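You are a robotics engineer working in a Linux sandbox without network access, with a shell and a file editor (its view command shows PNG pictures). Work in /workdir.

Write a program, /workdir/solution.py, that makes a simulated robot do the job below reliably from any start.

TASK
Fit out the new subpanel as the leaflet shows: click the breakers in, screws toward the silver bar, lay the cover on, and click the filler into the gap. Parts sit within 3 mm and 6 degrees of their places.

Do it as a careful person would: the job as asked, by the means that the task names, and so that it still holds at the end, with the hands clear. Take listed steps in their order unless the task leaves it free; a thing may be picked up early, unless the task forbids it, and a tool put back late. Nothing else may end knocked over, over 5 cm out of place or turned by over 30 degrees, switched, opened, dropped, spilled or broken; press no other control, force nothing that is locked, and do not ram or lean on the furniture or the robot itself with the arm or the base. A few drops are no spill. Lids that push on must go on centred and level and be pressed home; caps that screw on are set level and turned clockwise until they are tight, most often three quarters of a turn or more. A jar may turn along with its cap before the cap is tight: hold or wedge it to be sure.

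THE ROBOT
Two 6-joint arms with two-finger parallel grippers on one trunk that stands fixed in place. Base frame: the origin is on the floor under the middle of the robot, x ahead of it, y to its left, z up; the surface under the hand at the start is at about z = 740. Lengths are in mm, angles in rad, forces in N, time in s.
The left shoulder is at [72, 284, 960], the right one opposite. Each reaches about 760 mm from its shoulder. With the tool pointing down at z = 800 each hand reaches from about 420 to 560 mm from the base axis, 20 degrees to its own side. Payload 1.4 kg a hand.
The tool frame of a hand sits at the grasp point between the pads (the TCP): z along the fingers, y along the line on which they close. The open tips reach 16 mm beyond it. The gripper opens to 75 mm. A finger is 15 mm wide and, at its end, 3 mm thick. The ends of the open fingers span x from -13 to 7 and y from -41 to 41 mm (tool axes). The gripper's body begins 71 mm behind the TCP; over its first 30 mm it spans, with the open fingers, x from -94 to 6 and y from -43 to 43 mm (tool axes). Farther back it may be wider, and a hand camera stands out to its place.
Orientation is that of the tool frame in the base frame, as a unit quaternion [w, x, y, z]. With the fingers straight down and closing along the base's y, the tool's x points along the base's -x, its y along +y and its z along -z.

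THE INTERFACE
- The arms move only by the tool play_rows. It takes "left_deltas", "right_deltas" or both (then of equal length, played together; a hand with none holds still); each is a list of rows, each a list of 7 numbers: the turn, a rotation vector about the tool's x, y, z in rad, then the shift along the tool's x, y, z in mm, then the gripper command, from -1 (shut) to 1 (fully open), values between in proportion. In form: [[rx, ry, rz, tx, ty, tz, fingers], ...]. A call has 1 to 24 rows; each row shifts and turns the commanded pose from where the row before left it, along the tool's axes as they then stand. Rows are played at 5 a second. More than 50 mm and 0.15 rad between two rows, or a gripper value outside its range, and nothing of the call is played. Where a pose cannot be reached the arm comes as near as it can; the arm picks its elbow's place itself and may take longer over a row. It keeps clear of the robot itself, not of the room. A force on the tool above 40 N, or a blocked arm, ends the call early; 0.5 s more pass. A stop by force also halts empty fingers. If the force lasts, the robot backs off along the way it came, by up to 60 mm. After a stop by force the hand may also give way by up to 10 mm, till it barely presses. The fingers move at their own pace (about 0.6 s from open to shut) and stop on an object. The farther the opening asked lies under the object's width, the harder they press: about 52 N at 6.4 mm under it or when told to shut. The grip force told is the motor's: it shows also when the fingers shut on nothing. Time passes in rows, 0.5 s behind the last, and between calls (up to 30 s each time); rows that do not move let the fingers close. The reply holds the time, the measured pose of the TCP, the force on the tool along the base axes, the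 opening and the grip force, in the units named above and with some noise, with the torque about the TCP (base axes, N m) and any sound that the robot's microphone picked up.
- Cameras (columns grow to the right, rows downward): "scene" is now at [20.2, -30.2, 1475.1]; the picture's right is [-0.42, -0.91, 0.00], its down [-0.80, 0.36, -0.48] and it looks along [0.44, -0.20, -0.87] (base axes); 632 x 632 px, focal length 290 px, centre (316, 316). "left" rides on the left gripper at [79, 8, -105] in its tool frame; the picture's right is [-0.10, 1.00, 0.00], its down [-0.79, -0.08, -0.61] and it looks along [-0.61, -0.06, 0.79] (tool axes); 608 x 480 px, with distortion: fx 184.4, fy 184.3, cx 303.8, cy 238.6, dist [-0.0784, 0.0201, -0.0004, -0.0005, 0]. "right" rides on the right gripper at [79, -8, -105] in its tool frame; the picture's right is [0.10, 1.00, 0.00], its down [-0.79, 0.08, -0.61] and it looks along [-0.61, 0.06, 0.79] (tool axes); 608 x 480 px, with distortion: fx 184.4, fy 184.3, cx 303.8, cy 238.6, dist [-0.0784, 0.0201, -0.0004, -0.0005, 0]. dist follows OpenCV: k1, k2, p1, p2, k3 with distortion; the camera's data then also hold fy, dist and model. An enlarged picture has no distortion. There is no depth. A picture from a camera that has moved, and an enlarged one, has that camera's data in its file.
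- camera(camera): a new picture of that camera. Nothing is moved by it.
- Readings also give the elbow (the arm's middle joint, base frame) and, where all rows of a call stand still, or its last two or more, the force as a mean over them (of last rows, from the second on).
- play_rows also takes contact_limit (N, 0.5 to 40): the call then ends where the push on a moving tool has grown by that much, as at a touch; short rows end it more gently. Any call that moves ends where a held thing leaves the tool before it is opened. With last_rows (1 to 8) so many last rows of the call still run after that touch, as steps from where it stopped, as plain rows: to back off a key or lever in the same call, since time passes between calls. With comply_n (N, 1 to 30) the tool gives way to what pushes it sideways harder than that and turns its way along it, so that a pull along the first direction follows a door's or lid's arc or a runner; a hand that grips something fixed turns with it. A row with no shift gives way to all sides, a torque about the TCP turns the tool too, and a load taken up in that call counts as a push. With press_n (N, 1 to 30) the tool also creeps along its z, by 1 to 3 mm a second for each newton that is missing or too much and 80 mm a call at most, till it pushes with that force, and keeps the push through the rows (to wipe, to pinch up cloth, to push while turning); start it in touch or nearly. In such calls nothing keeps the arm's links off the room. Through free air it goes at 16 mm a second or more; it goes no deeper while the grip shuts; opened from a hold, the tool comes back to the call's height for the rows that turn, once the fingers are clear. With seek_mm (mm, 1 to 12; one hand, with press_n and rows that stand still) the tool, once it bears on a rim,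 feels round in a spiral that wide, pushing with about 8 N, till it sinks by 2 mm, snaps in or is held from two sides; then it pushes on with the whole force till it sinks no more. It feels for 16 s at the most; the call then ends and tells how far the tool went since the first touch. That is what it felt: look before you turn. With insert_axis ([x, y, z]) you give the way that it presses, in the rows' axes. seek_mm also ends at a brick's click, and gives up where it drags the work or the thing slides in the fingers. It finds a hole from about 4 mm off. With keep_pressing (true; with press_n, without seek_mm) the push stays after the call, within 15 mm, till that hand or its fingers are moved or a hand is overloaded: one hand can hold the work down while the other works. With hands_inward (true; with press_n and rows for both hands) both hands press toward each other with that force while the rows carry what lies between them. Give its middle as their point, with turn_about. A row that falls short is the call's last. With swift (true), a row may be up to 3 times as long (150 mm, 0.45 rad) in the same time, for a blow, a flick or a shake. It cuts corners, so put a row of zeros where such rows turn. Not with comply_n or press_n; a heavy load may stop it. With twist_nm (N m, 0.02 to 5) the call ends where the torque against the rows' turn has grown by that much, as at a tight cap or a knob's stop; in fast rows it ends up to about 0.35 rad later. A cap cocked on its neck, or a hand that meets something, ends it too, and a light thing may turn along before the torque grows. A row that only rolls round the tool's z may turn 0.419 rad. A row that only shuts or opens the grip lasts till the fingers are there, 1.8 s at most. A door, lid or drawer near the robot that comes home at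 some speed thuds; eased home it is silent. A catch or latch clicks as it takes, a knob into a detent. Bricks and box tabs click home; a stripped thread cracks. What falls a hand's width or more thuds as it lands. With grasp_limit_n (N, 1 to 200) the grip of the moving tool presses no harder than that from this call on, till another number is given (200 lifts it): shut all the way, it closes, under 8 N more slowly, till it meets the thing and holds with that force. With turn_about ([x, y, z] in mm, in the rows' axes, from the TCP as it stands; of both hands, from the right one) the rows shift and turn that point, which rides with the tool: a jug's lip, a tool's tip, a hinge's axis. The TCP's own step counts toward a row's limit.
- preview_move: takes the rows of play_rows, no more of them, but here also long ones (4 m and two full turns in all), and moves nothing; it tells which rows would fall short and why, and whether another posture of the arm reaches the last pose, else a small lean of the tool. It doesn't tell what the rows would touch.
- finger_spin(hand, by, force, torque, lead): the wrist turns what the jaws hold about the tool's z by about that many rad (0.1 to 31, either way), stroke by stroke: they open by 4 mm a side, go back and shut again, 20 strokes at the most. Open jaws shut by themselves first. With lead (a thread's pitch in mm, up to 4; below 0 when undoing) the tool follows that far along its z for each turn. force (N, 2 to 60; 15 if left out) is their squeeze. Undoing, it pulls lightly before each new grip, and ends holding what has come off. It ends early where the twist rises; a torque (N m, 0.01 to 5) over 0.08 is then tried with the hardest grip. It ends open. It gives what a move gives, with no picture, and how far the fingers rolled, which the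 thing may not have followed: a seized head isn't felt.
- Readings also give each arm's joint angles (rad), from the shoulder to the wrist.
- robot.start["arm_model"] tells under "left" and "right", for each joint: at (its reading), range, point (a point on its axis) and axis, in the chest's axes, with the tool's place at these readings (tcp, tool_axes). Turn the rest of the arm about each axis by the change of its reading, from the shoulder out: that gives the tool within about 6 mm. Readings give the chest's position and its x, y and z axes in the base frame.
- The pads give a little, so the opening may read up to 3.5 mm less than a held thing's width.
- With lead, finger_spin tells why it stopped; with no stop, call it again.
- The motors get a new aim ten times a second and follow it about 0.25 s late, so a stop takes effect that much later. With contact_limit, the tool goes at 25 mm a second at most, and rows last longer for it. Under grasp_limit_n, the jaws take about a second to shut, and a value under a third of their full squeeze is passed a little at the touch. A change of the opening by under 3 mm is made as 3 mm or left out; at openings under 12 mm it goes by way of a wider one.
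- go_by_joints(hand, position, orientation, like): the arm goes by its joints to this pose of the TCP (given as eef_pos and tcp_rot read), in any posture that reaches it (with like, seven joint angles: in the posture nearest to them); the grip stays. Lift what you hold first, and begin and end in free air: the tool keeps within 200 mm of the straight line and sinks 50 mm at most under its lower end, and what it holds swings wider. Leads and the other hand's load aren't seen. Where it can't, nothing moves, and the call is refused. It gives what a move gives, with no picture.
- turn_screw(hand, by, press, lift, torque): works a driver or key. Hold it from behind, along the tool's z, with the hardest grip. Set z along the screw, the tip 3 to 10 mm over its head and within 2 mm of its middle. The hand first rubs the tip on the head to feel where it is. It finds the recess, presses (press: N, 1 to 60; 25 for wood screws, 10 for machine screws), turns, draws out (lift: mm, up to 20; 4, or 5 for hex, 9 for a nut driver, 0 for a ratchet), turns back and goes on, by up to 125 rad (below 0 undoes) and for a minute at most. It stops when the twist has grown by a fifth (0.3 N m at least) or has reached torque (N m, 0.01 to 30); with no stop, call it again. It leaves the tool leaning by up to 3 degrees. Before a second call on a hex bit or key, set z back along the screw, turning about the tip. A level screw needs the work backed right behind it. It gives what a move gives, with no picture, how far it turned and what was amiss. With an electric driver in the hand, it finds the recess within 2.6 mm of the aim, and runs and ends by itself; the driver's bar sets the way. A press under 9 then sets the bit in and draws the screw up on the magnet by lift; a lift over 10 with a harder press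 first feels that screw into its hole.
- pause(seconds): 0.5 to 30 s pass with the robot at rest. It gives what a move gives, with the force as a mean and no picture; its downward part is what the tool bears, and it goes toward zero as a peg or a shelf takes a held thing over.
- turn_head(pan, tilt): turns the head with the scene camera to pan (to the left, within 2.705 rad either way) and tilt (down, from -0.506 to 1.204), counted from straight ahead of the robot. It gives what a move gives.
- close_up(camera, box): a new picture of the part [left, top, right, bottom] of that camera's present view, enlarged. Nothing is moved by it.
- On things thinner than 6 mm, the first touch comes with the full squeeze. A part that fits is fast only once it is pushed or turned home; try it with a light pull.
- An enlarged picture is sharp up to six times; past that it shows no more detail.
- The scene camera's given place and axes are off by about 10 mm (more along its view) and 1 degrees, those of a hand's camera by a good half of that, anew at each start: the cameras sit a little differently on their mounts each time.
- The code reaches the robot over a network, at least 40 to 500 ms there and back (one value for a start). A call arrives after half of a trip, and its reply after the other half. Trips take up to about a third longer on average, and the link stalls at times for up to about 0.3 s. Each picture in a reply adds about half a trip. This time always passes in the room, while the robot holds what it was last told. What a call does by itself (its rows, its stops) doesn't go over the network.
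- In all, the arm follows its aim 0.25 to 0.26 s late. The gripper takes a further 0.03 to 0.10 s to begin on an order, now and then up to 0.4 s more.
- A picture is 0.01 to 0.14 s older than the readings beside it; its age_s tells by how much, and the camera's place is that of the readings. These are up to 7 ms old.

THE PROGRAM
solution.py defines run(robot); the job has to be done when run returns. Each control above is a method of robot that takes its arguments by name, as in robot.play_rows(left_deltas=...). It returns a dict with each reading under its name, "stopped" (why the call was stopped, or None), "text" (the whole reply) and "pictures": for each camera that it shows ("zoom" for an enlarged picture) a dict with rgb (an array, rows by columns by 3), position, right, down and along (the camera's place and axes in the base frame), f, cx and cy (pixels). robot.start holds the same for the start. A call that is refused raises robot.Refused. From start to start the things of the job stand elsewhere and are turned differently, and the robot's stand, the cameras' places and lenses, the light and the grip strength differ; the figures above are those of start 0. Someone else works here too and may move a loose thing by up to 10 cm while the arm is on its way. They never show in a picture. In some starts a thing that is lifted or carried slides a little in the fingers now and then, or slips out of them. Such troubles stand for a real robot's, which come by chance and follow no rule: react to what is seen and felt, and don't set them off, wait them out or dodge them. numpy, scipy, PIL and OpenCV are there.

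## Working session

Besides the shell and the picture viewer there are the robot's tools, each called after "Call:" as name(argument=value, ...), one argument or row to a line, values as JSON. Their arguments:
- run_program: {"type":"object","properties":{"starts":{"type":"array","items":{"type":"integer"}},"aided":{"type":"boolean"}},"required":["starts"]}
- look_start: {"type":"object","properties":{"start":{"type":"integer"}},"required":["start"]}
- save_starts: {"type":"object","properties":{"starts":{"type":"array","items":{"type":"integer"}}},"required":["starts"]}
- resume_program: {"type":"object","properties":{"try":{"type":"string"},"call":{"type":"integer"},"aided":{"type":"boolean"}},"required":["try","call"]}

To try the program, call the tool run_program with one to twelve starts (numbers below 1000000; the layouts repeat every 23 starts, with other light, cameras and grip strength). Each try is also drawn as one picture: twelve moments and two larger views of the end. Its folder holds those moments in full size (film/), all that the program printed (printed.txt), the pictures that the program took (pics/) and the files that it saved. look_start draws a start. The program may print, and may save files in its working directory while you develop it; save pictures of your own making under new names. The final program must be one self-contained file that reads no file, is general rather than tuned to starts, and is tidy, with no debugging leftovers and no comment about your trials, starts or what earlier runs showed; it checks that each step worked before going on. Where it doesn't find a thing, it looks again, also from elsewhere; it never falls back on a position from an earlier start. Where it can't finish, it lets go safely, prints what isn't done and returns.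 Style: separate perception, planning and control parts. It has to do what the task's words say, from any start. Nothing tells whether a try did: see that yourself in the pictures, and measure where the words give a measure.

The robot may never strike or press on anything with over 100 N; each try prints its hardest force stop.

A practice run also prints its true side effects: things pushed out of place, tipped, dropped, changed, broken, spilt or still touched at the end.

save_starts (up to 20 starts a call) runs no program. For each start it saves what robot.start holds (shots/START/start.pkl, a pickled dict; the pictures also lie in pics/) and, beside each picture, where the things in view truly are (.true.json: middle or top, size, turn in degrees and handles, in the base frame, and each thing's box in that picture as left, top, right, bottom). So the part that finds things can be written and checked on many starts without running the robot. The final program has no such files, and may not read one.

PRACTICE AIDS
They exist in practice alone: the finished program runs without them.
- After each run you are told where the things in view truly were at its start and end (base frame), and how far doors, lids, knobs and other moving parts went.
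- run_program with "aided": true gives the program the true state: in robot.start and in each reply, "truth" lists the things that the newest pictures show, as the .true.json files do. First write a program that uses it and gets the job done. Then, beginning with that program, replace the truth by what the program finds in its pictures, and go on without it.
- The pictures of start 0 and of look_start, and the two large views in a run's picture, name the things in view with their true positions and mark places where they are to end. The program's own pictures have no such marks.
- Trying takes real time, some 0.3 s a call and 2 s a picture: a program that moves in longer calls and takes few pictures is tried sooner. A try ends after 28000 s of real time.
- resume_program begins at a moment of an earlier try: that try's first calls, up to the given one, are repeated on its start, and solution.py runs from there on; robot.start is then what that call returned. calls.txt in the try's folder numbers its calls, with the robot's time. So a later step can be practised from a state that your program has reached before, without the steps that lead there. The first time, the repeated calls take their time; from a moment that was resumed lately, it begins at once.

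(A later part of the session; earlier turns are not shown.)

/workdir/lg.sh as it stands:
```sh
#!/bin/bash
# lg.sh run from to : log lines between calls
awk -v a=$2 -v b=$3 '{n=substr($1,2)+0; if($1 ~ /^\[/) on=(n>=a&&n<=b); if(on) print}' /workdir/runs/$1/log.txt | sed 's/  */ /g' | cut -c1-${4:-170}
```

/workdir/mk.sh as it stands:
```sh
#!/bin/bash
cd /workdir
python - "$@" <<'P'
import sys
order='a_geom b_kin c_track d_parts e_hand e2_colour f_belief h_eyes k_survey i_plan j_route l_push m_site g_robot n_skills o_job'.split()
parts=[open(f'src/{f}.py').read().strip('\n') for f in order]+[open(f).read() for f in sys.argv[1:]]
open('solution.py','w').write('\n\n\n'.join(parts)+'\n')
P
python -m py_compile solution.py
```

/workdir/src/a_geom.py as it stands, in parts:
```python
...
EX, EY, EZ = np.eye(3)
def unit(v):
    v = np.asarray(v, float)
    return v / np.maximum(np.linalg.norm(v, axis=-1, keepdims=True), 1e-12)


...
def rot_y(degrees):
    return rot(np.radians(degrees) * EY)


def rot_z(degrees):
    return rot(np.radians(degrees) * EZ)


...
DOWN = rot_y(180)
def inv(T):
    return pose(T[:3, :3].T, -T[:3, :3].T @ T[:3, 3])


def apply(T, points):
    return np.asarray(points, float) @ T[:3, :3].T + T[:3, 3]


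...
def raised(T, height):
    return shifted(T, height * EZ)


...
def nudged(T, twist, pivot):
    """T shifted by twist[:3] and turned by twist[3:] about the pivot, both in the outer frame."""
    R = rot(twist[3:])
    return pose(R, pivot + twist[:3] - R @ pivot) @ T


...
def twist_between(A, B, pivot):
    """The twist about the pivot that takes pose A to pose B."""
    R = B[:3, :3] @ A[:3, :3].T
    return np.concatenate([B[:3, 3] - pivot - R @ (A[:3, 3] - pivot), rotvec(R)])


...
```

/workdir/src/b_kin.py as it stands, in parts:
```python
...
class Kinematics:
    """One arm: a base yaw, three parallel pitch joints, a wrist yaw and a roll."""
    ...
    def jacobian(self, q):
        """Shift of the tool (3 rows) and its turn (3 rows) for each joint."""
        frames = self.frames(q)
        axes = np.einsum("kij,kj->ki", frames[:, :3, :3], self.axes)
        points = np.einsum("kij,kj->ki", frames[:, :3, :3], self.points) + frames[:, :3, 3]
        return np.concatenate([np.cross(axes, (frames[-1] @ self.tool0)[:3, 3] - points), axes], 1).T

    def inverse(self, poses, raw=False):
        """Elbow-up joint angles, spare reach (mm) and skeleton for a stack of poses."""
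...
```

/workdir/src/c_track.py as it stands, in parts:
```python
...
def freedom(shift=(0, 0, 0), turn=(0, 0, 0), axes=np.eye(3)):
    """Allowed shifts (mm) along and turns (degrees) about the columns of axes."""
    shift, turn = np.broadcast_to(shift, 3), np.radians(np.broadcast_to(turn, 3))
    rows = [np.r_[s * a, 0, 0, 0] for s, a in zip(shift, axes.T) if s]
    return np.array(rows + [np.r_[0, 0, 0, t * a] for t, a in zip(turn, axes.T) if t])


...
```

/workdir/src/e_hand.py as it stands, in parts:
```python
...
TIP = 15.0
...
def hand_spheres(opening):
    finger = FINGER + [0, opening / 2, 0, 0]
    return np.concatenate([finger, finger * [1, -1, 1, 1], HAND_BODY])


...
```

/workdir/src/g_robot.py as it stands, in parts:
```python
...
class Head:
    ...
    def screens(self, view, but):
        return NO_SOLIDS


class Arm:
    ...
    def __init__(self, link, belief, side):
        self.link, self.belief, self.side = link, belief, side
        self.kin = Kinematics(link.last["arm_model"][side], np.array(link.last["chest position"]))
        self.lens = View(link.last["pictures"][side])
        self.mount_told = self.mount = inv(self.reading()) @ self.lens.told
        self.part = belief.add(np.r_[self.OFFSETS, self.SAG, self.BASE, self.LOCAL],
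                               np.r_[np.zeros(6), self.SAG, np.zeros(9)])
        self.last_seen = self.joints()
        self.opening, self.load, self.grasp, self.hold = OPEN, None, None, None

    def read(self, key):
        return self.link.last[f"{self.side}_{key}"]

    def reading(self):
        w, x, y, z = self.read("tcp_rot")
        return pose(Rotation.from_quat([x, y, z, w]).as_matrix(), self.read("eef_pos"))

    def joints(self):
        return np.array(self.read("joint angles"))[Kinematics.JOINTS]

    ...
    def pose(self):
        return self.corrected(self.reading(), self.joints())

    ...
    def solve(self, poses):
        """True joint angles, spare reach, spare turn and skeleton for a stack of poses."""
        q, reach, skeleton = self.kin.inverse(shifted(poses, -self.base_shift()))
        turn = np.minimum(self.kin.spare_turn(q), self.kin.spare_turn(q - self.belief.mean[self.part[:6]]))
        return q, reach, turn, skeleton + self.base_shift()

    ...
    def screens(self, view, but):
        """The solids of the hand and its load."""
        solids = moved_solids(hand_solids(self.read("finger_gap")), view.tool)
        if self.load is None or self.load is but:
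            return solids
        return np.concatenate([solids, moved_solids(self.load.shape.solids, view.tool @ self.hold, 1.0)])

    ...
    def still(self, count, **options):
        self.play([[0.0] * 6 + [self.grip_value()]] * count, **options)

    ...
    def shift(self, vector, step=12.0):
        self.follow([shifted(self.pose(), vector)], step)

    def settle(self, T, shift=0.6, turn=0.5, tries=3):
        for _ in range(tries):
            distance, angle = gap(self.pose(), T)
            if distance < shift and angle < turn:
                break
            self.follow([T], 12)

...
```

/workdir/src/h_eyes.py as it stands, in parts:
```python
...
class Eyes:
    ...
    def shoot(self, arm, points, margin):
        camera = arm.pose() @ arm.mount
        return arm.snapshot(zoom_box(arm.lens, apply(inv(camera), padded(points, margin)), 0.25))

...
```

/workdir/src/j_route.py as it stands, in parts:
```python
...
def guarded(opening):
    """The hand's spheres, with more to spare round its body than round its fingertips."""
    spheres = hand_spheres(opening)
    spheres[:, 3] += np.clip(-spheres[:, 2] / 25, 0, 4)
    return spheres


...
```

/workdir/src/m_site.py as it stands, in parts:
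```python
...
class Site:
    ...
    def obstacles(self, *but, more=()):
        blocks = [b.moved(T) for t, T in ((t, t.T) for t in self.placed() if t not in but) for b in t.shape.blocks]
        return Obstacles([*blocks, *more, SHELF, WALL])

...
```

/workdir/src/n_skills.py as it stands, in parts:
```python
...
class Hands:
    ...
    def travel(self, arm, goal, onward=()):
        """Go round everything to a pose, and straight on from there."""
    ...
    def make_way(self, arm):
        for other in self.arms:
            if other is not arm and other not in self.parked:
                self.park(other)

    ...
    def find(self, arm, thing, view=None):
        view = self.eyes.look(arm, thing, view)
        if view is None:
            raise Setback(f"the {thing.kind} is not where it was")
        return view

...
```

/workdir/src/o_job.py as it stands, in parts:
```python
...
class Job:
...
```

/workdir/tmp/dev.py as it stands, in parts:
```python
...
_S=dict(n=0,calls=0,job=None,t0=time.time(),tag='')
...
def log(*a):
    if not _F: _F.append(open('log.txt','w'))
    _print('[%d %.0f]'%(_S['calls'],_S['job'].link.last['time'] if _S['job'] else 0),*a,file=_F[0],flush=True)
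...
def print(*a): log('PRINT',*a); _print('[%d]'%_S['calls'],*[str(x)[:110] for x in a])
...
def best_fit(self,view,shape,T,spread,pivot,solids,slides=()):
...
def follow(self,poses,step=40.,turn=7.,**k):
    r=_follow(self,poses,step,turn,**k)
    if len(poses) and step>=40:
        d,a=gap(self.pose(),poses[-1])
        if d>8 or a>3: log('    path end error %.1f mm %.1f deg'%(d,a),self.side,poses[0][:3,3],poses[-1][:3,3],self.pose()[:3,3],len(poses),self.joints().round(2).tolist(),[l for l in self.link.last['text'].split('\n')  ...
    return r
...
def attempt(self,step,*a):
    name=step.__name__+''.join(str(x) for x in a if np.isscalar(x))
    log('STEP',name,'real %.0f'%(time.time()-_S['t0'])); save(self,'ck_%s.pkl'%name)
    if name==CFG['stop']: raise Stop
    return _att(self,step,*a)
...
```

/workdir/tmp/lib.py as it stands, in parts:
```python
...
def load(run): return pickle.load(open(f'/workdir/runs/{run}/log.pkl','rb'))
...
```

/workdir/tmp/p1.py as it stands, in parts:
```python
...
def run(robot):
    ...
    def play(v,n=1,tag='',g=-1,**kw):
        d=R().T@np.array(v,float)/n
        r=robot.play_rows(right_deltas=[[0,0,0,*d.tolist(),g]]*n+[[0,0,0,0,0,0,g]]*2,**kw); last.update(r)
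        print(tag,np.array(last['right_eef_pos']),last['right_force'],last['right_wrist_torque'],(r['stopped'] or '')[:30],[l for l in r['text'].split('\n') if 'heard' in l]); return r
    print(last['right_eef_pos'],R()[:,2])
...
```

View /workdir/tmp/a.png

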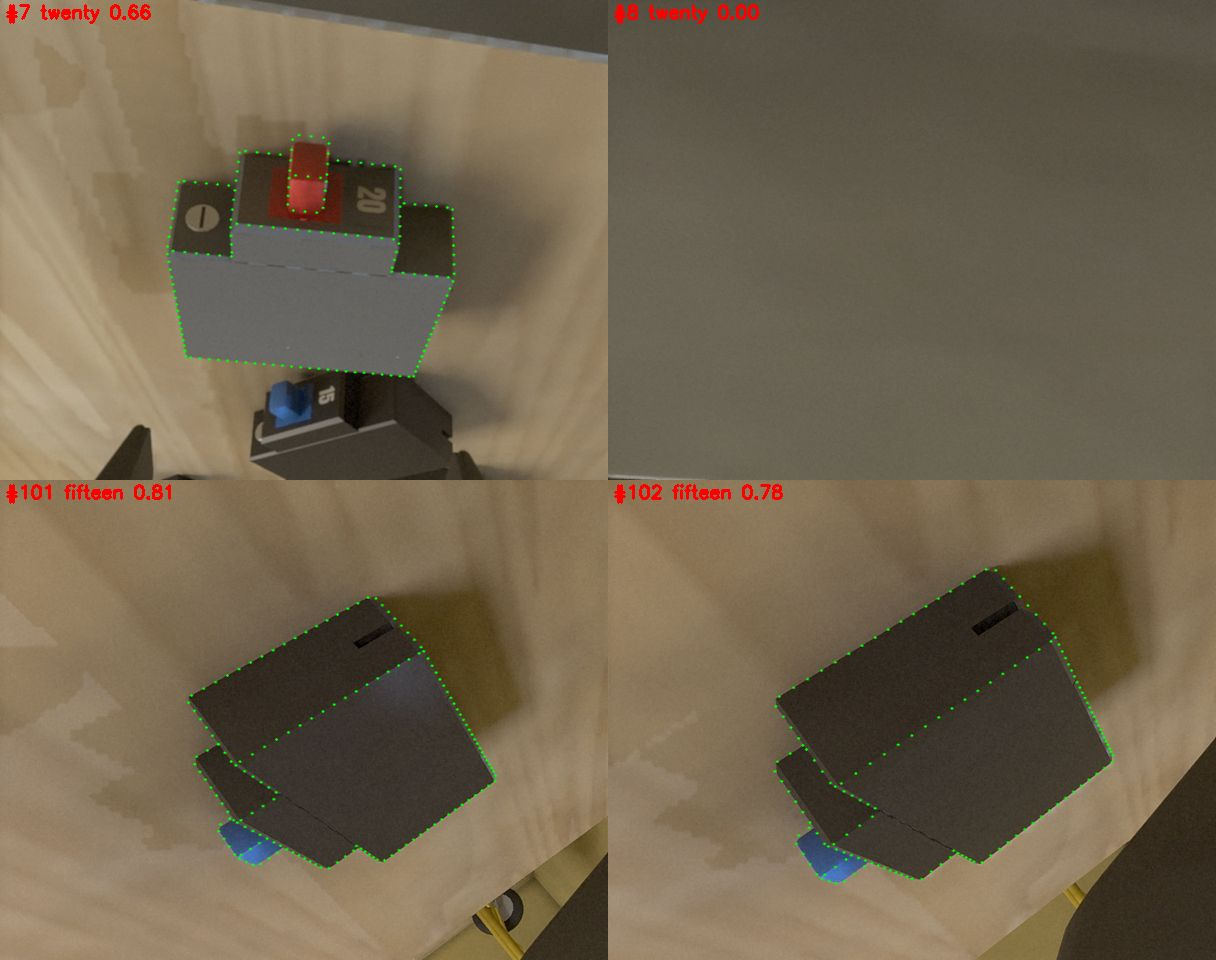

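```bash
cd /workdir; ./lg.sh 020_start3 36 565 150 | grep -v "look head\|opening\|feel" | awk '!/look /||/FAILED/||/look right panel/' | grep -v "look right panel.*sc 0.[678]" | head -150
```

```text
[48 80] look right panel #9 sc 0.27 least 0.23 merit 0.26 moved [10.3 2.8 0.9] 1.3deg FAILED
[48 80] PRINT Setback: the panel is not where it was
[59 88] survey [('lea', [838, -143]), ('pan', [527, -45]), ('cov', [794, 349]), ('fil', [430, -565]), ('dou', [401, 415]), ('twe', [608, -342]), ('fif
[59 88] push right panel [526.6 -45. 774.5] -> [479.5 -56.8 774.5] at [ 17.3 -88. 58.2]
[73 111] pushed to [507.4 -47.5 774.5] -95
[73 111] push right panel [507.4 -47.5 774.5] -> [476. -55.1 774.5] at [ 17.2 -88.1 58.2]
[84 124] pushed to [501. -48.1 774.5] -95
[84 124] push right panel [501. -48.1 774.5] -> [469.6 -55.7 774.5] at [ 17.2 -88.1 58.2]
[95 136] pushed to [496.3 -49.4 774.5] -95
[95 136] push right panel [496.3 -49.4 774.5] -> [481.1 -52.9 774.5] at [ -4. -88.3 58.2]
[107 149] pushed to [495.2 -50. 774.5] -95
[107 149] push right panel [495.2 -50. 774.5] -> [480. -53.5 774.5] at [ -4. -88.3 58.2]
[117 160] PRINT Setback: the fingers do not get beside the panel
[127 166] survey [('lea', [830, -145]), ('pan', [499, -50]), ('cov', [786, 347]), ('fil', [421, -567]), ('dou', [393, 413]), ('twe', [599, -345]), ('f
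[127 166] push right panel [499.1 -49.8 774.5] -> [467.6 -57.3 774.5] at [ 17.2 -88.1 58.2]
[139 187] pushed to [490.2 -49.6 774.5] -95
[139 187] STEP fit_breaker1.5 real 167
[139 187] pick left double N+45/204 [391.2 412.3 765.2]
[155 212] inhand #29 sc 0.66 least 0.65 merit 0.66 moved [ 0.2 0.1 -2. ] 0.7deg off nominal [-1.3 -0. -1.6] [0.3 0.5 0.4] 
[155 212] set_down left [315. 416.1 777.5] up
[159 222] inhand #30 sc 0.73 least 0.60 merit 0.73 moved [-0. 0.2 0. ] 0.3deg off nominal [-1.2 0. -1.4] [0.5 0.3 0.6] 
[164 228] pick left double N-35/227 [319.7 410.1 777.5]
[178 250] inhand #34 sc 0.10 least 0.08 merit 0.10 moved [ 0.3 -0.8 0.1] 0.4deg off nominal [0. 0. 0.] [0. 0. 0.] FAILED
[179 250] inhand #35 sc 0.20 least 0.17 merit 0.19 moved [ 5. -8.6 -7.9] 4.8deg off nominal [0. 0. 0.] [0. 0. 0.] FAILED
[179 250] PRINT Setback: cannot make out how the double sits in the hand
[180 251] ! left stopped in row 1 (left hand): the held thing left the tool; the commanded pose is now the measured one [] [-1.3, -0.5, 0.1] 0.0
[180 251] PRINT Setback: left hand: the held thing left the tool
[191 260] survey [('lea', [828, -146]), ('pan', [493, -51]), ('cov', [783, 346]), ('fil', [420, -568]), ('dou', [328, 398]), ('twe', [598, -346]), ('f
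[191 260] pick left double N-35/227 [327.8 397.8 777.5]
[194 270] pick left double N-35/227 [328. 398.9 777.5]
[206 290] inhand #39 sc 0.82 least 0.69 merit 0.81 moved [ 0.6 -1. 0.3] 0.5deg off nominal [ 0.9 -0.1 0.9] [-0. -0.3 -0.3] 
[206 290] install left double N-35/227
[208 299] path end error 10.3 mm 2.7 deg left [330.1 396.9 842.7] [516.7 46.7 908.6] [512.1 50.9 900.4] 36 [0.25, 1.02, 0.82, 1.26, 1.0, 1.76] []
[211 300] inhand #41 sc 0.75 least 0.71 merit 0.75 moved [-0. 0. 0.2] 0.1deg off nominal [ 0.8 -0.2 1. ] [-0. -0.4 -0.2] 
[217 307] inhand #43 sc 0.80 least 0.76 merit 0.80 moved [ 0.1 0.1 -0.2] 0.6deg off nominal [ 1. -0. 0.9] [ 0.5 -0.7 0. ] 
[217 307] rel [ 0.6 -0. 40.4] [-0.6 -0.5 -0.3]
[223 313] inhand #45 sc 0.78 least 0.74 merit 0.78 moved [ 0.1 -0. 0.2] 0.4deg off nominal [1. 0. 1.] [ 0.4 -1.1 -0. ] 
[223 313] rel [-0.9 -0.9 13.5] [ 0.1 -0.3 -0. ]
[227 318] lowered [0.3 0.8 1. ] [ 0.1 0.1 -0.2] F [-9.9, 1.1, -0.9]
[241 330] ! left None ['heard: snap'] [-1.6, 9.6, 16.4] 41.7
[242 331] pressed True [ 6. -0.5 -3.3] [-0.3 -3.6 -0.2] F [-0.7, 8.9, 5.4]
[244 335] STEP fit_breaker3 real 277
[244 335] pick left twenty H/133 [458.4 304.2 752.6]
[259 354] inhand #48 sc 0.63 least 0.59 merit 0.62 moved [1. 0.4 2.1] 0.5deg off nominal [ 1. -0.1 2.1] [-0.3 -0.1 0.4] 
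[259 354] set_down left [ 270. -123.9 752.6] lie
[264 370] inhand #49 sc 0.69 least 0.60 merit 0.69 moved [ 0. 0. -0.] 0.1deg off nominal [ 1. -0.1 2.1] [-0.4 -0. 0.4] 
[270 377] pick right twenty N+58/129 [ 269.7 -125.5 752.6]
[290 414] inhand #53 sc 0.73 least 0.68 merit 0.72 moved [-0.1 0.6 0.4] 1.8deg off nominal [0.1 0.1 0.7] [ 0.7 1.5 -0.8] 
[290 414] install right twenty N+58/129
[296 422] inhand #55 sc 0.74 least 0.69 merit 0.74 moved [-0. -0. -0.] 0.2deg off nominal [0. 0.1 0.7] [ 0.8 1.6 -0.7] 
[302 429] inhand #57 sc 0.83 least 0.81 merit 0.83 moved [-0. 0.4 0.1] 0.2deg off nominal [0.4 0.1 0.4] [ 0.9 1.6 -0.6] 
[302 429] rel [ 3.4 -0.8 39.7] [-0.3 -0.1 0.1]
[308 435] inhand #59 sc 0.78 least 0.77 merit 0.78 moved [-0.1 -0.1 0.1] 0.7deg off nominal [0.4 0.1 0.5] [ 1.4 1.8 -0.2] 
[308 435] rel [ 2.6 0.5 16.2] [0. 0.1 0.7]
[312 440] lowered [-1.6 0.4 6. ] [0.2 0.6 0.4] F [-1.7, -1.8, 6.2]
[316 443] inhand #61 sc 0.75 least 0.68 merit 0.75 moved [ 0.1 -0.3 -0.2] 0.7deg off nominal [0.1 0.2 0.7] [ 0.9 1.6 -0.6] 
[321 450] inhand #63 sc 0.83 least 0.80 merit 0.83 moved [0. 0.3 0.1] 0.1deg off nominal [0.4 0.1 0.5] [ 0.9 1.5 -0.6] 
[321 450] rel [ 4.7 -0.1 42. ] [ 0.1 -0.3 0. ]
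[326 455] inhand #65 sc 0.79 least 0.76 merit 0.79 moved [-0.1 0. 0. ] 0.8deg off nominal [0.4 0.1 0.5] [ 1.5 1.6 -0.1] 
[326 455] rel [ 1.9 0.9 16.1] [-0.1 0.2 0.8]
[329 459] lowered [-1. 1. 7.2] [0.3 0.7 0.1] F [2.3, -2.1, 4.2]
[333 462] inhand #67 sc 0.74 least 0.66 merit 0.74 moved [ 0. -0.3 -0.2] 0.5deg off nominal [0.1 0.1 0.6] [ 1.2 1.4 -0.4] 
[339 469] inhand #69 sc 0.83 least 0.80 merit 0.83 moved [0. 0.3 0.2] 0.2deg off nominal [0.4 0.1 0.5] [ 1.1 1.5 -0.5] 
[339 469] rel [ 5.3 -0.4 41. ] [-0.2 -0.2 -0.1]
[345 475] inhand #71 sc 0.77 least 0.75 merit 0.77 moved [-0. 0.1 0.1] 0.4deg off nominal [0.5 0.1 0.5] [ 1.3 1.8 -0.3] 
[345 475] rel [ 3. 0.1 14. ] [-0.1 0.2 0.2]
[348 479] lowered [-0.3 -0.2 6.9] [-0. -0.1 -0. ] F [-0.8, -1.6, 3.0]
[349 481] PRINT Setback: the twenty does not go into its seat
[351 491] path end error 8.3 mm 1.1 deg right [528.8 -46.1 907. ] [ 101.8 -536.4 1000. ] [ 106.5 -539.1 993.7] 20 [-1.36, 0.07, 1.69, 1.38, 1.57, 0.1]
[361 493] survey [('lea', [829, -145]), ('pan', [494, -51]), ('cov', [783, 347]), ('fil', [422, -568]), ('twe', [599, -345]), ('fif', [376, -414]), ('
[361 493] install right twenty N+58/129
[366 507] inhand #73 sc 0.70 least 0.61 merit 0.69 moved [ 0.2 0.7 -0.5] 2.6deg off nominal [-0.1 0.1 -0.2] [ 0.7 4.3 -0. ] 
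[371 514] inhand #75 sc 0.82 least 0.80 merit 0.82 moved [ 0. 0.3 -0.1] 0.2deg off nominal [-0. 0.1 -0.5] [ 0.6 4.4 -0.1] 
[371 514] rel [ 4.5 0.1 42.9] [-0. -0.1 0. ]
[377 520] inhand #77 sc 0.78 least 0.76 merit 0.78 moved [-0. -0. 0.2] 0.1deg off nominal [ 0.1 0.1 -0.4] [ 0.7 4.3 -0.1] 
[377 520] rel [ 3.6 -0.7 12.5] [-0.1 -0.5 0.1]
[381 524] lowered [0.6 1.1 3.6] [ 0.1 -0.1 0.2] F [-3.6, -0.8, 2.3]
[385 528] inhand #79 sc 0.66 least 0.61 merit 0.66 moved [-0. -0.2 -0.1] 0.2deg off nominal [-0. 0.1 -0.4] [0.7 4.2 0. ] 
[391 535] inhand #81 sc 0.82 least 0.79 merit 0.82 moved [ 0. 0.1 -0.1] 0.3deg off nominal [-0. 0.1 -0.5] [ 0.5 4.4 -0.2] 
[391 535] rel [ 3.8 0.2 42.6] [-0.3 0.3 -0.3]
[396 540] inhand #83 sc 0.79 least 0.76 merit 0.79 moved [0. 0. 0.1] 0.2deg off nominal [ 0. 0.1 -0.5] [ 0.7 4.5 -0.1] 
[396 540] rel [ 3.7 1.9 16.3] [-0. -0.1 0.2]
[400 545] lowered [0.3 0.3 2.6] [-0. 0.2 0.5] F [-4.9, -2.6, 3.1]
[408 552] ! right None ['heard: snap'] [-3.7, -4.3, 11.8] 41.4
[409 553] pressed True [-2.7 -2.1 -2.3] [-0.7 1.3 0.9] F [-3.5, -2.5, 5.2]
[411 556] STEP fit_breaker4 real 456
[411 556] pick right fifteen N+45/171 [ 375.8 -414.1 752.6]
[427 579] inhand #86 sc 0.68 least 0.51 merit 0.68 moved [ 0.1 -0.3 0.2] 0.9deg off nominal [ 0.3 0. -0.1] [0.4 0.5 0.6] 
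[427 579] set_down right [ 270. -528.9 777.5] up
[431 592] inhand #87 sc 0.70 least 0.57 merit 0.70 moved [ 0.1 -0.1 -0.1] 0.3deg off nominal [ 0.3 0.1 -0.2] [0.7 0.5 0.8] 
[438 600] pick right fifteen N+52/117 [ 268.7 -534.2 777.5]
[455 624] inhand #91 sc 0.76 least 0.72 merit 0.76 moved [0.3 1.2 0.6] 0.6deg off nominal [-0.3 -0.1 1.3] [ 0.1 -0.3 0.5] 
[455 624] install right fifteen N+52/117
[456 626] ! right stopped in row 4 (right hand): the held thing left the tool; the commanded pose is now the measured one [] [2.4, -1.3, -0.1] 0.0
[457 628] PRINT Setback: right hand: the held thing left the tool
[467 632] survey [('lea', [829, -145]), ('pan', [494, -52]), ('cov', [782, 347]), ('fil', [422, -569]), ('twe', [599, -346]), ('fif', [282, -541]), ('
[467 632] pick right fifteen N+52/117 [ 282.1 -541.1 777.5]
[480 653] inhand #94 sc 0.74 least 0.70 merit 0.74 moved [ 0.1 0.7 -0.2] 0.7deg off nominal [-0.5 -0.1 0.4] [-0. -0.6 0.4] 
[480 653] install right fifteen N+52/117
[485 665] inhand #96 sc 0.72 least 0.69 merit 0.72 moved [ 0. 0.1 -0.1] 0.3deg off nominal [-0.5 -0.1 0.2] [-0. -0.9 0.4] 
[491 673] inhand #98 sc 0.76 least 0.74 merit 0.76 moved [-0.1 0.2 -0.1] 0.5deg off nominal [-0.5 -0.1 -0. ] [ 0.4 -0.8 0.7] 
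[491 673] rel [ 2.5 -2.1 40.2] [-0.4 -0. 0.6]
[497 679] inhand #100 sc 0.72 least 0.69 merit 0.72 moved [-0. -0.1 0.1] 0.2deg off nominal [-0.5 -0.1 0.1] [ 0.5 -0.7 0.8] 
[497 679] rel [ 2.5 -0.1 14.2] [-0.2 -0. 0.4]
[501 684] lowered [-0.2 0.1 2.6] [ 0.2 0.6 -0. ] F [-0.3, -0.8, 1.8]
[520 700] ! right None ['heard: pop'] [-2.0, -10.9, 13.0] 41.2
[521 702] pressed False [-9.9 -1.5 -3.2] [-1.1 3.9 1.2] F [-2.3, -8.0, 8.9]
[522 705] ! right None ['heard: snap'] [-0.9, -0.4, -3.0] 41.2
[525 706] inhand #102 sc 0.75 least 0.73 merit 0.75 moved [-0.1 -1.5 0.3] 0.6deg off nominal [-1.3 -0. 1.5] [ 0.6 -0.1 0.7] 
[531 712] inhand #104 sc 0.70 least 0.66 merit 0.70 moved [-0.1 -0.1 0. ] 0.3deg off nominal [-1.4 -0.1 1.7] [0.6 0.2 0.8] 
[531 712] rel [ 5.2 2.5 43.1] [0.4 0.3 0.1]
[537 719] inhand #106 sc 0.68 least 0.63 merit 0.68 moved [ 0.1 -0.2 0.2] 0.7deg off nominal [-1.4 0. 2. ] [0.8 0.8 0.6] 
[537 719] rel [ 2.8 -1.6 14.8] [-0.4 0.3 0. ]
[541 724] lowered [-1.2 0.6 6.6] [0.3 0.6 0.2] F [3.6, -3.2, 6.9]
[545 727] inhand #108 sc 0.75 least 0.73 merit 0.75 moved [-0. 0.3 -0.2] 0.8deg off nominal [-1.3 -0. 1.6] [0.6 0. 0.8] 
[551 734] inhand #110 sc 0.72 least 0.68 merit 0.72 moved [-0.1 -0.1 0. ] 0.4deg off nominal [-1.4 -0.1 1.7] [0.7 0.2 1. ] 
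[551 734] rel [ 3.9 0.9 42.6] [0.1 0.3 0.3]
[557 740] inhand #112 sc 0.65 least 0.63 merit 0.65 moved [-0. 0. 0.] 0.2deg off nominal [-1.4 -0. 1.7] [0.9 0.3 1. ] 
[557 740] rel [ 3.5 0.1 14.3] [-0. -0.1 0.2]
[562 747] lowered [-1. 0.6 5. ] [0.3 0.7 0.5] F [-0.1, -4.6, 6.6]
[563 750] PRINT Setback: the fifteen does not go into its seat
```

```bash
cd /workdir; cat > tmp/exp1.py <<'E'
def run(robot):
    job=Job(robot); _S['job']=job; job.attempt(job.prepare); H=job.hands; S=job.site; out=[]
    a=job.arms[1]; a.opening=0.; H.make_way(a); obs=S.obstacles()
    for swing,lean,roll,dist in ((0,0,0,330),(0,50,0,520),(35,45,-20,470),(-30,35,60,420)):
        best=None
        for az in range(-60,61,4):
          for dd in (0,-30,30,-60,60):
            p=a.kin.base*[1,1,0]+rot_z(az)@[dist+dd,0,740]
            R=rot_z(az+swing)@rot_y(-lean)@DOWN@rot_z(roll); T=pose(R,p-R@[3,0,TIP])
            q,re,tu,_=a.solve(np.array([T,raised(T,30)]))
            room=obs.room(T[None],guarded(0),table=False)[0]
            c=apply(inv(T@a.mount),S.panel.middle); ang=np.degrees(np.arccos(unit(c)[2]))
            if re.min()>10 and tu.min()>.15 and room>15 and 250<p[0]<640 and -660<p[1]<300 and obs.room(raised(T,6)[None],hand_spheres(0))[0]>0:
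                sc=ang+.05*c[2]
                if best is None or sc<best[0]: best=(sc,T)
        if best is None: log('skip'); continue
        T=best[1]; H.travel(a,raised(T,25)); H.find(a,S.panel); a.settle(raised(T,5)); H.find(a,S.panel); rec=[]
        def note(tw):
            a.still(3)
            v=job.eyes.shoot(a,S.panel.corners,20); f=job.eyes.best_fit(v,S.panel.shape,S.panel.T,freedom(6,2),v.T[:3,3],job.eyes.screens(a,v,S.panel))
            true=S.panel.T@inv(f.T)@v.tool
            rec.append(dict(tw=np.array(tw,float),read=a.reading(),q=a.joints(),w=np.r_[a.read('force'),a.read('wrist_torque')],true=true,est=a.pose(),score=f.score))
            log('  exp',np.array(tw),a.read('force'),a.read('wrist_torque'),twist_between(a.pose(),true,true[:3,3])*[1,1,1,57,57,57],'%.2f'%f.score)
        def move(tw):
            P=a.pose(); tw=np.array(tw,float)*[1,1,1,np.pi/180,np.pi/180,np.pi/180]; a.follow([nudged(P,tw,P[:3,3])],3,1); note(tw)
        note(np.zeros(6)); n=0
        while a.read('force')[2]<22 and n<9: move([0,0,-5,0,0,0]); n+=1
        for k,s in ((0,7),(1,9),(5,4)):
            for m in (1,-2,1):
                tw=np.zeros(6); tw[k]=m*s; move(tw)
        for _ in range(n): move([0,0,5,0,0,0])
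        a.shift(30*EZ); out.append(rec); pickle.dump((out,job.link.last['arm_model']),open('exp.pkl','wb'))
E
./mk.sh tmp/dev.py tmp/exp1.py
```

```text
(no output)
```

Call:
run_program(
  starts=[10],
  aided=true,
)

```text
start 10: the program crashed; ended at 172 s after 110 calls; force stops 1, the hardest at 43 N; side effects: none; picture: runs/021_start10/film.png
truly, at the start (base frame, mm): new subpanel middle [422.0, -249.0, 774.0], turned -7.0 degrees; subpanel cover middle [725.0, 192.0, 750.0], turned 83.0 degrees; double breaker middle [463.0, 292.0, 765.0], turned -141.0 degrees; twenty amp breaker middle [287.0, 135.0, 752.0], turned 68.0 degrees; fifteen amp breaker middle [566.0, -585.0, 752.0], turned 175.0 degrees; ground fault breaker middle [507.0, 29.0, 752.0], turned 157.0 degrees; twenty amp breaker middle [289.0, -64.0, 752.0], turned -92.0 degrees; fifteen amp breaker middle [319.0, -440.0, 752.0], turned 132.0 degrees; fifteen amp breaker middle [427.0, -651.0, 752.0], turned -33.0 degrees; twenty amp breaker middle [456.0, -462.0, 752.0], turned -132.0 degrees; filler plate middle [562.0, -414.0, 750.0], turned 39.0 degrees
truly, at the end (base frame, mm): new subpanel middle [422.0, -249.0, 774.0], turned -7.0 degrees; subpanel cover middle [725.0, 192.0, 750.0], turned 83.0 degrees; double breaker middle [463.0, 292.0, 765.0], turned -141.0 degrees; twenty amp breaker middle [287.0, 135.0, 752.0], turned 68.0 degrees; fifteen amp breaker middle [566.0, -585.0, 752.0], turned 175.0 degrees; ground fault breaker middle [507.0, 29.0, 752.0], turned 157.0 degrees; twenty amp breaker middle [289.0, -64.0, 752.0], turned -92.0 degrees; fifteen amp breaker middle [319.0, -440.0, 752.0], turned 132.0 degrees; fifteen amp breaker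 middle [427.0, -651.0, 752.0], turned -33.0 degrees; twenty amp breaker middle [456.0, -462.0, 752.0], turned -132.0 degrees; filler plate middle [562.0, -414.0, 750.0], turned 39.0 degrees
solution.py:891: RuntimeWarning: divide by zero encountered in scalar divide
  span = 3.5 * np.linalg.norm(spread[:, :3], 2) * view.f[0] / np.linalg.norm(pivot - view.T[:3, 3])
Traceback (most recent call last):
  File "solution.py", line 2237, in run
    tw=np.zeros(6); tw[k]=m*s; move(tw)
                               ~~~~^^^^
  File "solution.py", line 2232, in move
    P=a.pose(); tw=np.array(tw,float)*[1,1,1,np.pi/180,np.pi/180,np.pi/180]; a.follow([nudged(P,tw,P[:3,3])],3,1); note(tw)
                                                                             ~~~~~~~~^^^^^^^^^^^^^^^^^^^^^^^^^^^^
  File "solution.py", line 2171, in follow
    r=_follow(self,poses,step,turn,**k)
  File "solution.py", line 1718, in follow
    return self.play(self.rows(poses, step, turn), **options)
           ~~~~~~~~~^^^^^^^^^^^^^^^^^^^^^^^^^^^^^^^^^^^^^^^^^
  File "solution.py", line 1711, in play
    raise Setback(f"{self.side} hand: {stopped}")
sol.Setback: right hand: stopped in row 2 (right hand): the force on the tool passed its limit at 43 N (the readings are from after the stop); the commanded pose is now the measured one
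```

```bash
cd /workdir; grep "exp\|skip" runs/021_start10/log.txt | cut -c1-150; cat > tmp/ex1.py <<'E'
exec(open('/workdir/tmp/lib.py').read())
out,model=pickle.load(open('/workdir/runs/%s/exp.pkl'%sys.argv[1],'rb')); K=Kinematics(model['right'],np.array([0.1,.1,960.1]))
A=[];Bs=[];Fx=[]
for rec in out:
    C=rec[0]['read'].copy(); ik=lambda T:K.inverse(T[None])[0][0]; q0=ik(C); f0=ik(rec[0]['true'])-ik(rec[0]['read']); t0=None
    for r in rec:
        C=nudged(C,r['tw'],C[:3,3]); J=K.jacobian(r['q']); tau=J[:3].T@r['w'][:3]/1000+J[3:].T@r['w'][3:]
        if t0 is None: t0=tau
        A.append(tau-t0); Bs.append(ik(r['read'])-ik(C)); Fx.append(ik(r['true'])-ik(r['read'])-f0)
A,Bs,Fx=map(np.array,(A,Bs,Fx)); np.set_printoptions(precision=4)
print('tau rms',A.std(0))
for n,Y in (('servo',Bs),('flex',Fx)):
    c=(A*Y).sum(0)/(A*A).sum(0); print(n,'rad/Nm',c,'k',1/c,'resid deg',np.degrees((Y-A*c).std(0)),'sig',np.degrees(Y.std(0)))
E
python tmp/ex1.py 021_start10
```

```text
[42 77]   exp [0. 0. 0. 0. 0. 0.] [-0.3, -0.6, 0.1] [-0.01, -0.02, -0.02] [-0.1  0.2  0.  -0.2  0.1  0.1] 0.70
[45 81]   exp [ 0.  0. -5.  0.  0.  0.] [-0.1, -0.1, 0.6] [-0.03, -0.01, -0.04] [-0.3  0.3  0.2 -0.1  0.1  0.1] 0.71
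[48 85]   exp [ 0.  0. -5.  0.  0.  0.] [2.6, 1.6, 6.0] [-0.09, 0.1, 0.02] [ 0.  -0.1  0.8 -0.1  0.1  0. ] 0.69
[51 88]   exp [ 0.  0. -5.  0.  0.  0.] [2.9, 1.8, 15.0] [-0.11, 0.05, 0.0] [ 0.4 -0.   1.6 -0.   0.   0. ] 0.68
[54 92]   exp [ 0.  0. -5.  0.  0.  0.] [-0.8, 1.9, 22.5] [-0.09, -0.11, 0.02] [ 0.6  0.9  2.7  0.1 -0.   0. ] 0.69
[57 96]   exp [7. 0. 0. 0. 0. 0.] [-1.4, -0.7, 21.1] [0.01, -0.16, 0.07] [-0.2  1.2  2.3  0.1  0.1  0. ] 0.70
[60 101]   exp [-14.   0.   0.   0.   0.   0.] [3.9, 0.9, 21.7] [-0.09, 0.19, 0.0] [ 3.3 -0.3  3.2  0.  -0.2 -0.2] 0.69
[63 105]   exp [7. 0. 0. 0. 0. 0.] [-0.7, 0.1, 21.9] [-0.03, -0.07, 0.02] [ 0.9  0.5  2.4 -0.   0.   0. ] 0.68
[66 109]   exp [0. 9. 0. 0. 0. 0.] [1.3, -2.1, 22.0] [0.07, -0.11, -0.02] [ 1.9 -1.8  2.7 -0.2 -0.1 -0.2] 0.74
[69 114]   exp [  0. -18.   0.   0.   0.   0.] [3.2, 3.7, 22.4] [-0.19, 0.15, 0.03] [ 1.6  2.6  2.8  0.2 -0.2  0.1] 0.72
[72 118]   exp [0. 9. 0. 0. 0. 0.] [0.0, -0.8, 22.8] [0.08, -0.11, -0.03] [ 1.4 -0.6  2.8  0.   0.  -0.3] 0.69
[75 122]   exp [0.  0.  0.  0.  0.  0.1] [2.3, 1.0, 21.6] [-0.02, -0.01, -0.07] [ 1.8 -0.7  1.9 -0.2 -0.3 -0.3] 0.72
[78 127]   exp [ 0.   0.   0.   0.   0.  -0.1] [-0.5, 0.6, 22.3] [-0.01, -0.16, 0.1] [ 0.8  1.2  2.6 -0.1 -0.1  0.1] 0.70
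[81 132]   exp [0.  0.  0.  0.  0.  0.1] [1.2, 0.5, 22.4] [-0.04, 0.0, -0.08] [ 1.7 -0.5  2.9 -0.   0.1 -0.3] 0.70
[84 135]   exp [0. 0. 5. 0. 0. 0.] [1.3, 0.2, 15.3] [-0.06, 0.03, -0.14] [ 1.4 -0.6  1.6 -0.1  0.1 -0.2] 0.70
[87 139]   exp [0. 0. 5. 0. 0. 0.] [2.4, 1.4, 9.1] [0.03, 0.02, -0.06] [ 1.  -0.7  0.8 -0.2  0.3 -0.2] 0.71
[90 143]   exp [0. 0. 5. 0. 0. 0.] [3.8, 1.2, 0.2] [0.01, 0.05, -0.06] [ 1.1 -0.7 -0.3 -0.1  0.3 -0.2] 0.69
[93 147]   exp [0. 0. 5. 0. 0. 0.] [0.3, 0.0, -1.4] [0.05, 0.03, -0.05] [ 0.6 -0.8 -0.9 -0.2  0.3 -0.2] 0.69
[94 149] skip
[103 163]   exp [0. 0. 0. 0. 0. 0.] [0.2, -1.1, 0.1] [0.04, 0.01, -0.01] [ 0.7  0.9  0.7 -0.   0.1  0.1] 0.92
[106 166]   exp [ 0.  0. -5.  0.  0.  0.] [-9.4, 3.0, 14.6] [0.04, 0.12, 0.01] [ 0.9 -0.4  1.3  0.1 -0.  -0.2] 0.93
[109 170]   exp [ 0.  0. -5.  0.  0.  0.] [-18.4, 4.8, 29.8] [0.2, 0.3, 0.03] [ 1.2 -0.5  2.4  0.4 -0.2 -0.2] 0.93
tau rms [0.4044 3.4326 1.6852 0.5299 0.154  0.0556]
servo rad/Nm [0.0024 0.0028 0.0014 0.0349 0.0244 0.1315] k [424.6735 362.9381 714.1424  28.6821  40.9846   7.6053] resid deg [0.0798 0.2082 0.2396 0.6413 0.2991 0.2703] sig [0.092  0.6218 0.2706 0.9443 0.408  0.4835]
flex rad/Nm [0.0039 0.0008 0.0002 0.0024 0.0107 0.0112] k [ 253.3532 1195.2394 5556.5899  415.478    93.0551   89.0532] resid deg [0.0965 0.0539 0.1196 0.1286 0.114  0.0539] sig [0.1532 0.1841 0.1229 0.1339 0.1045 0.0636]
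```

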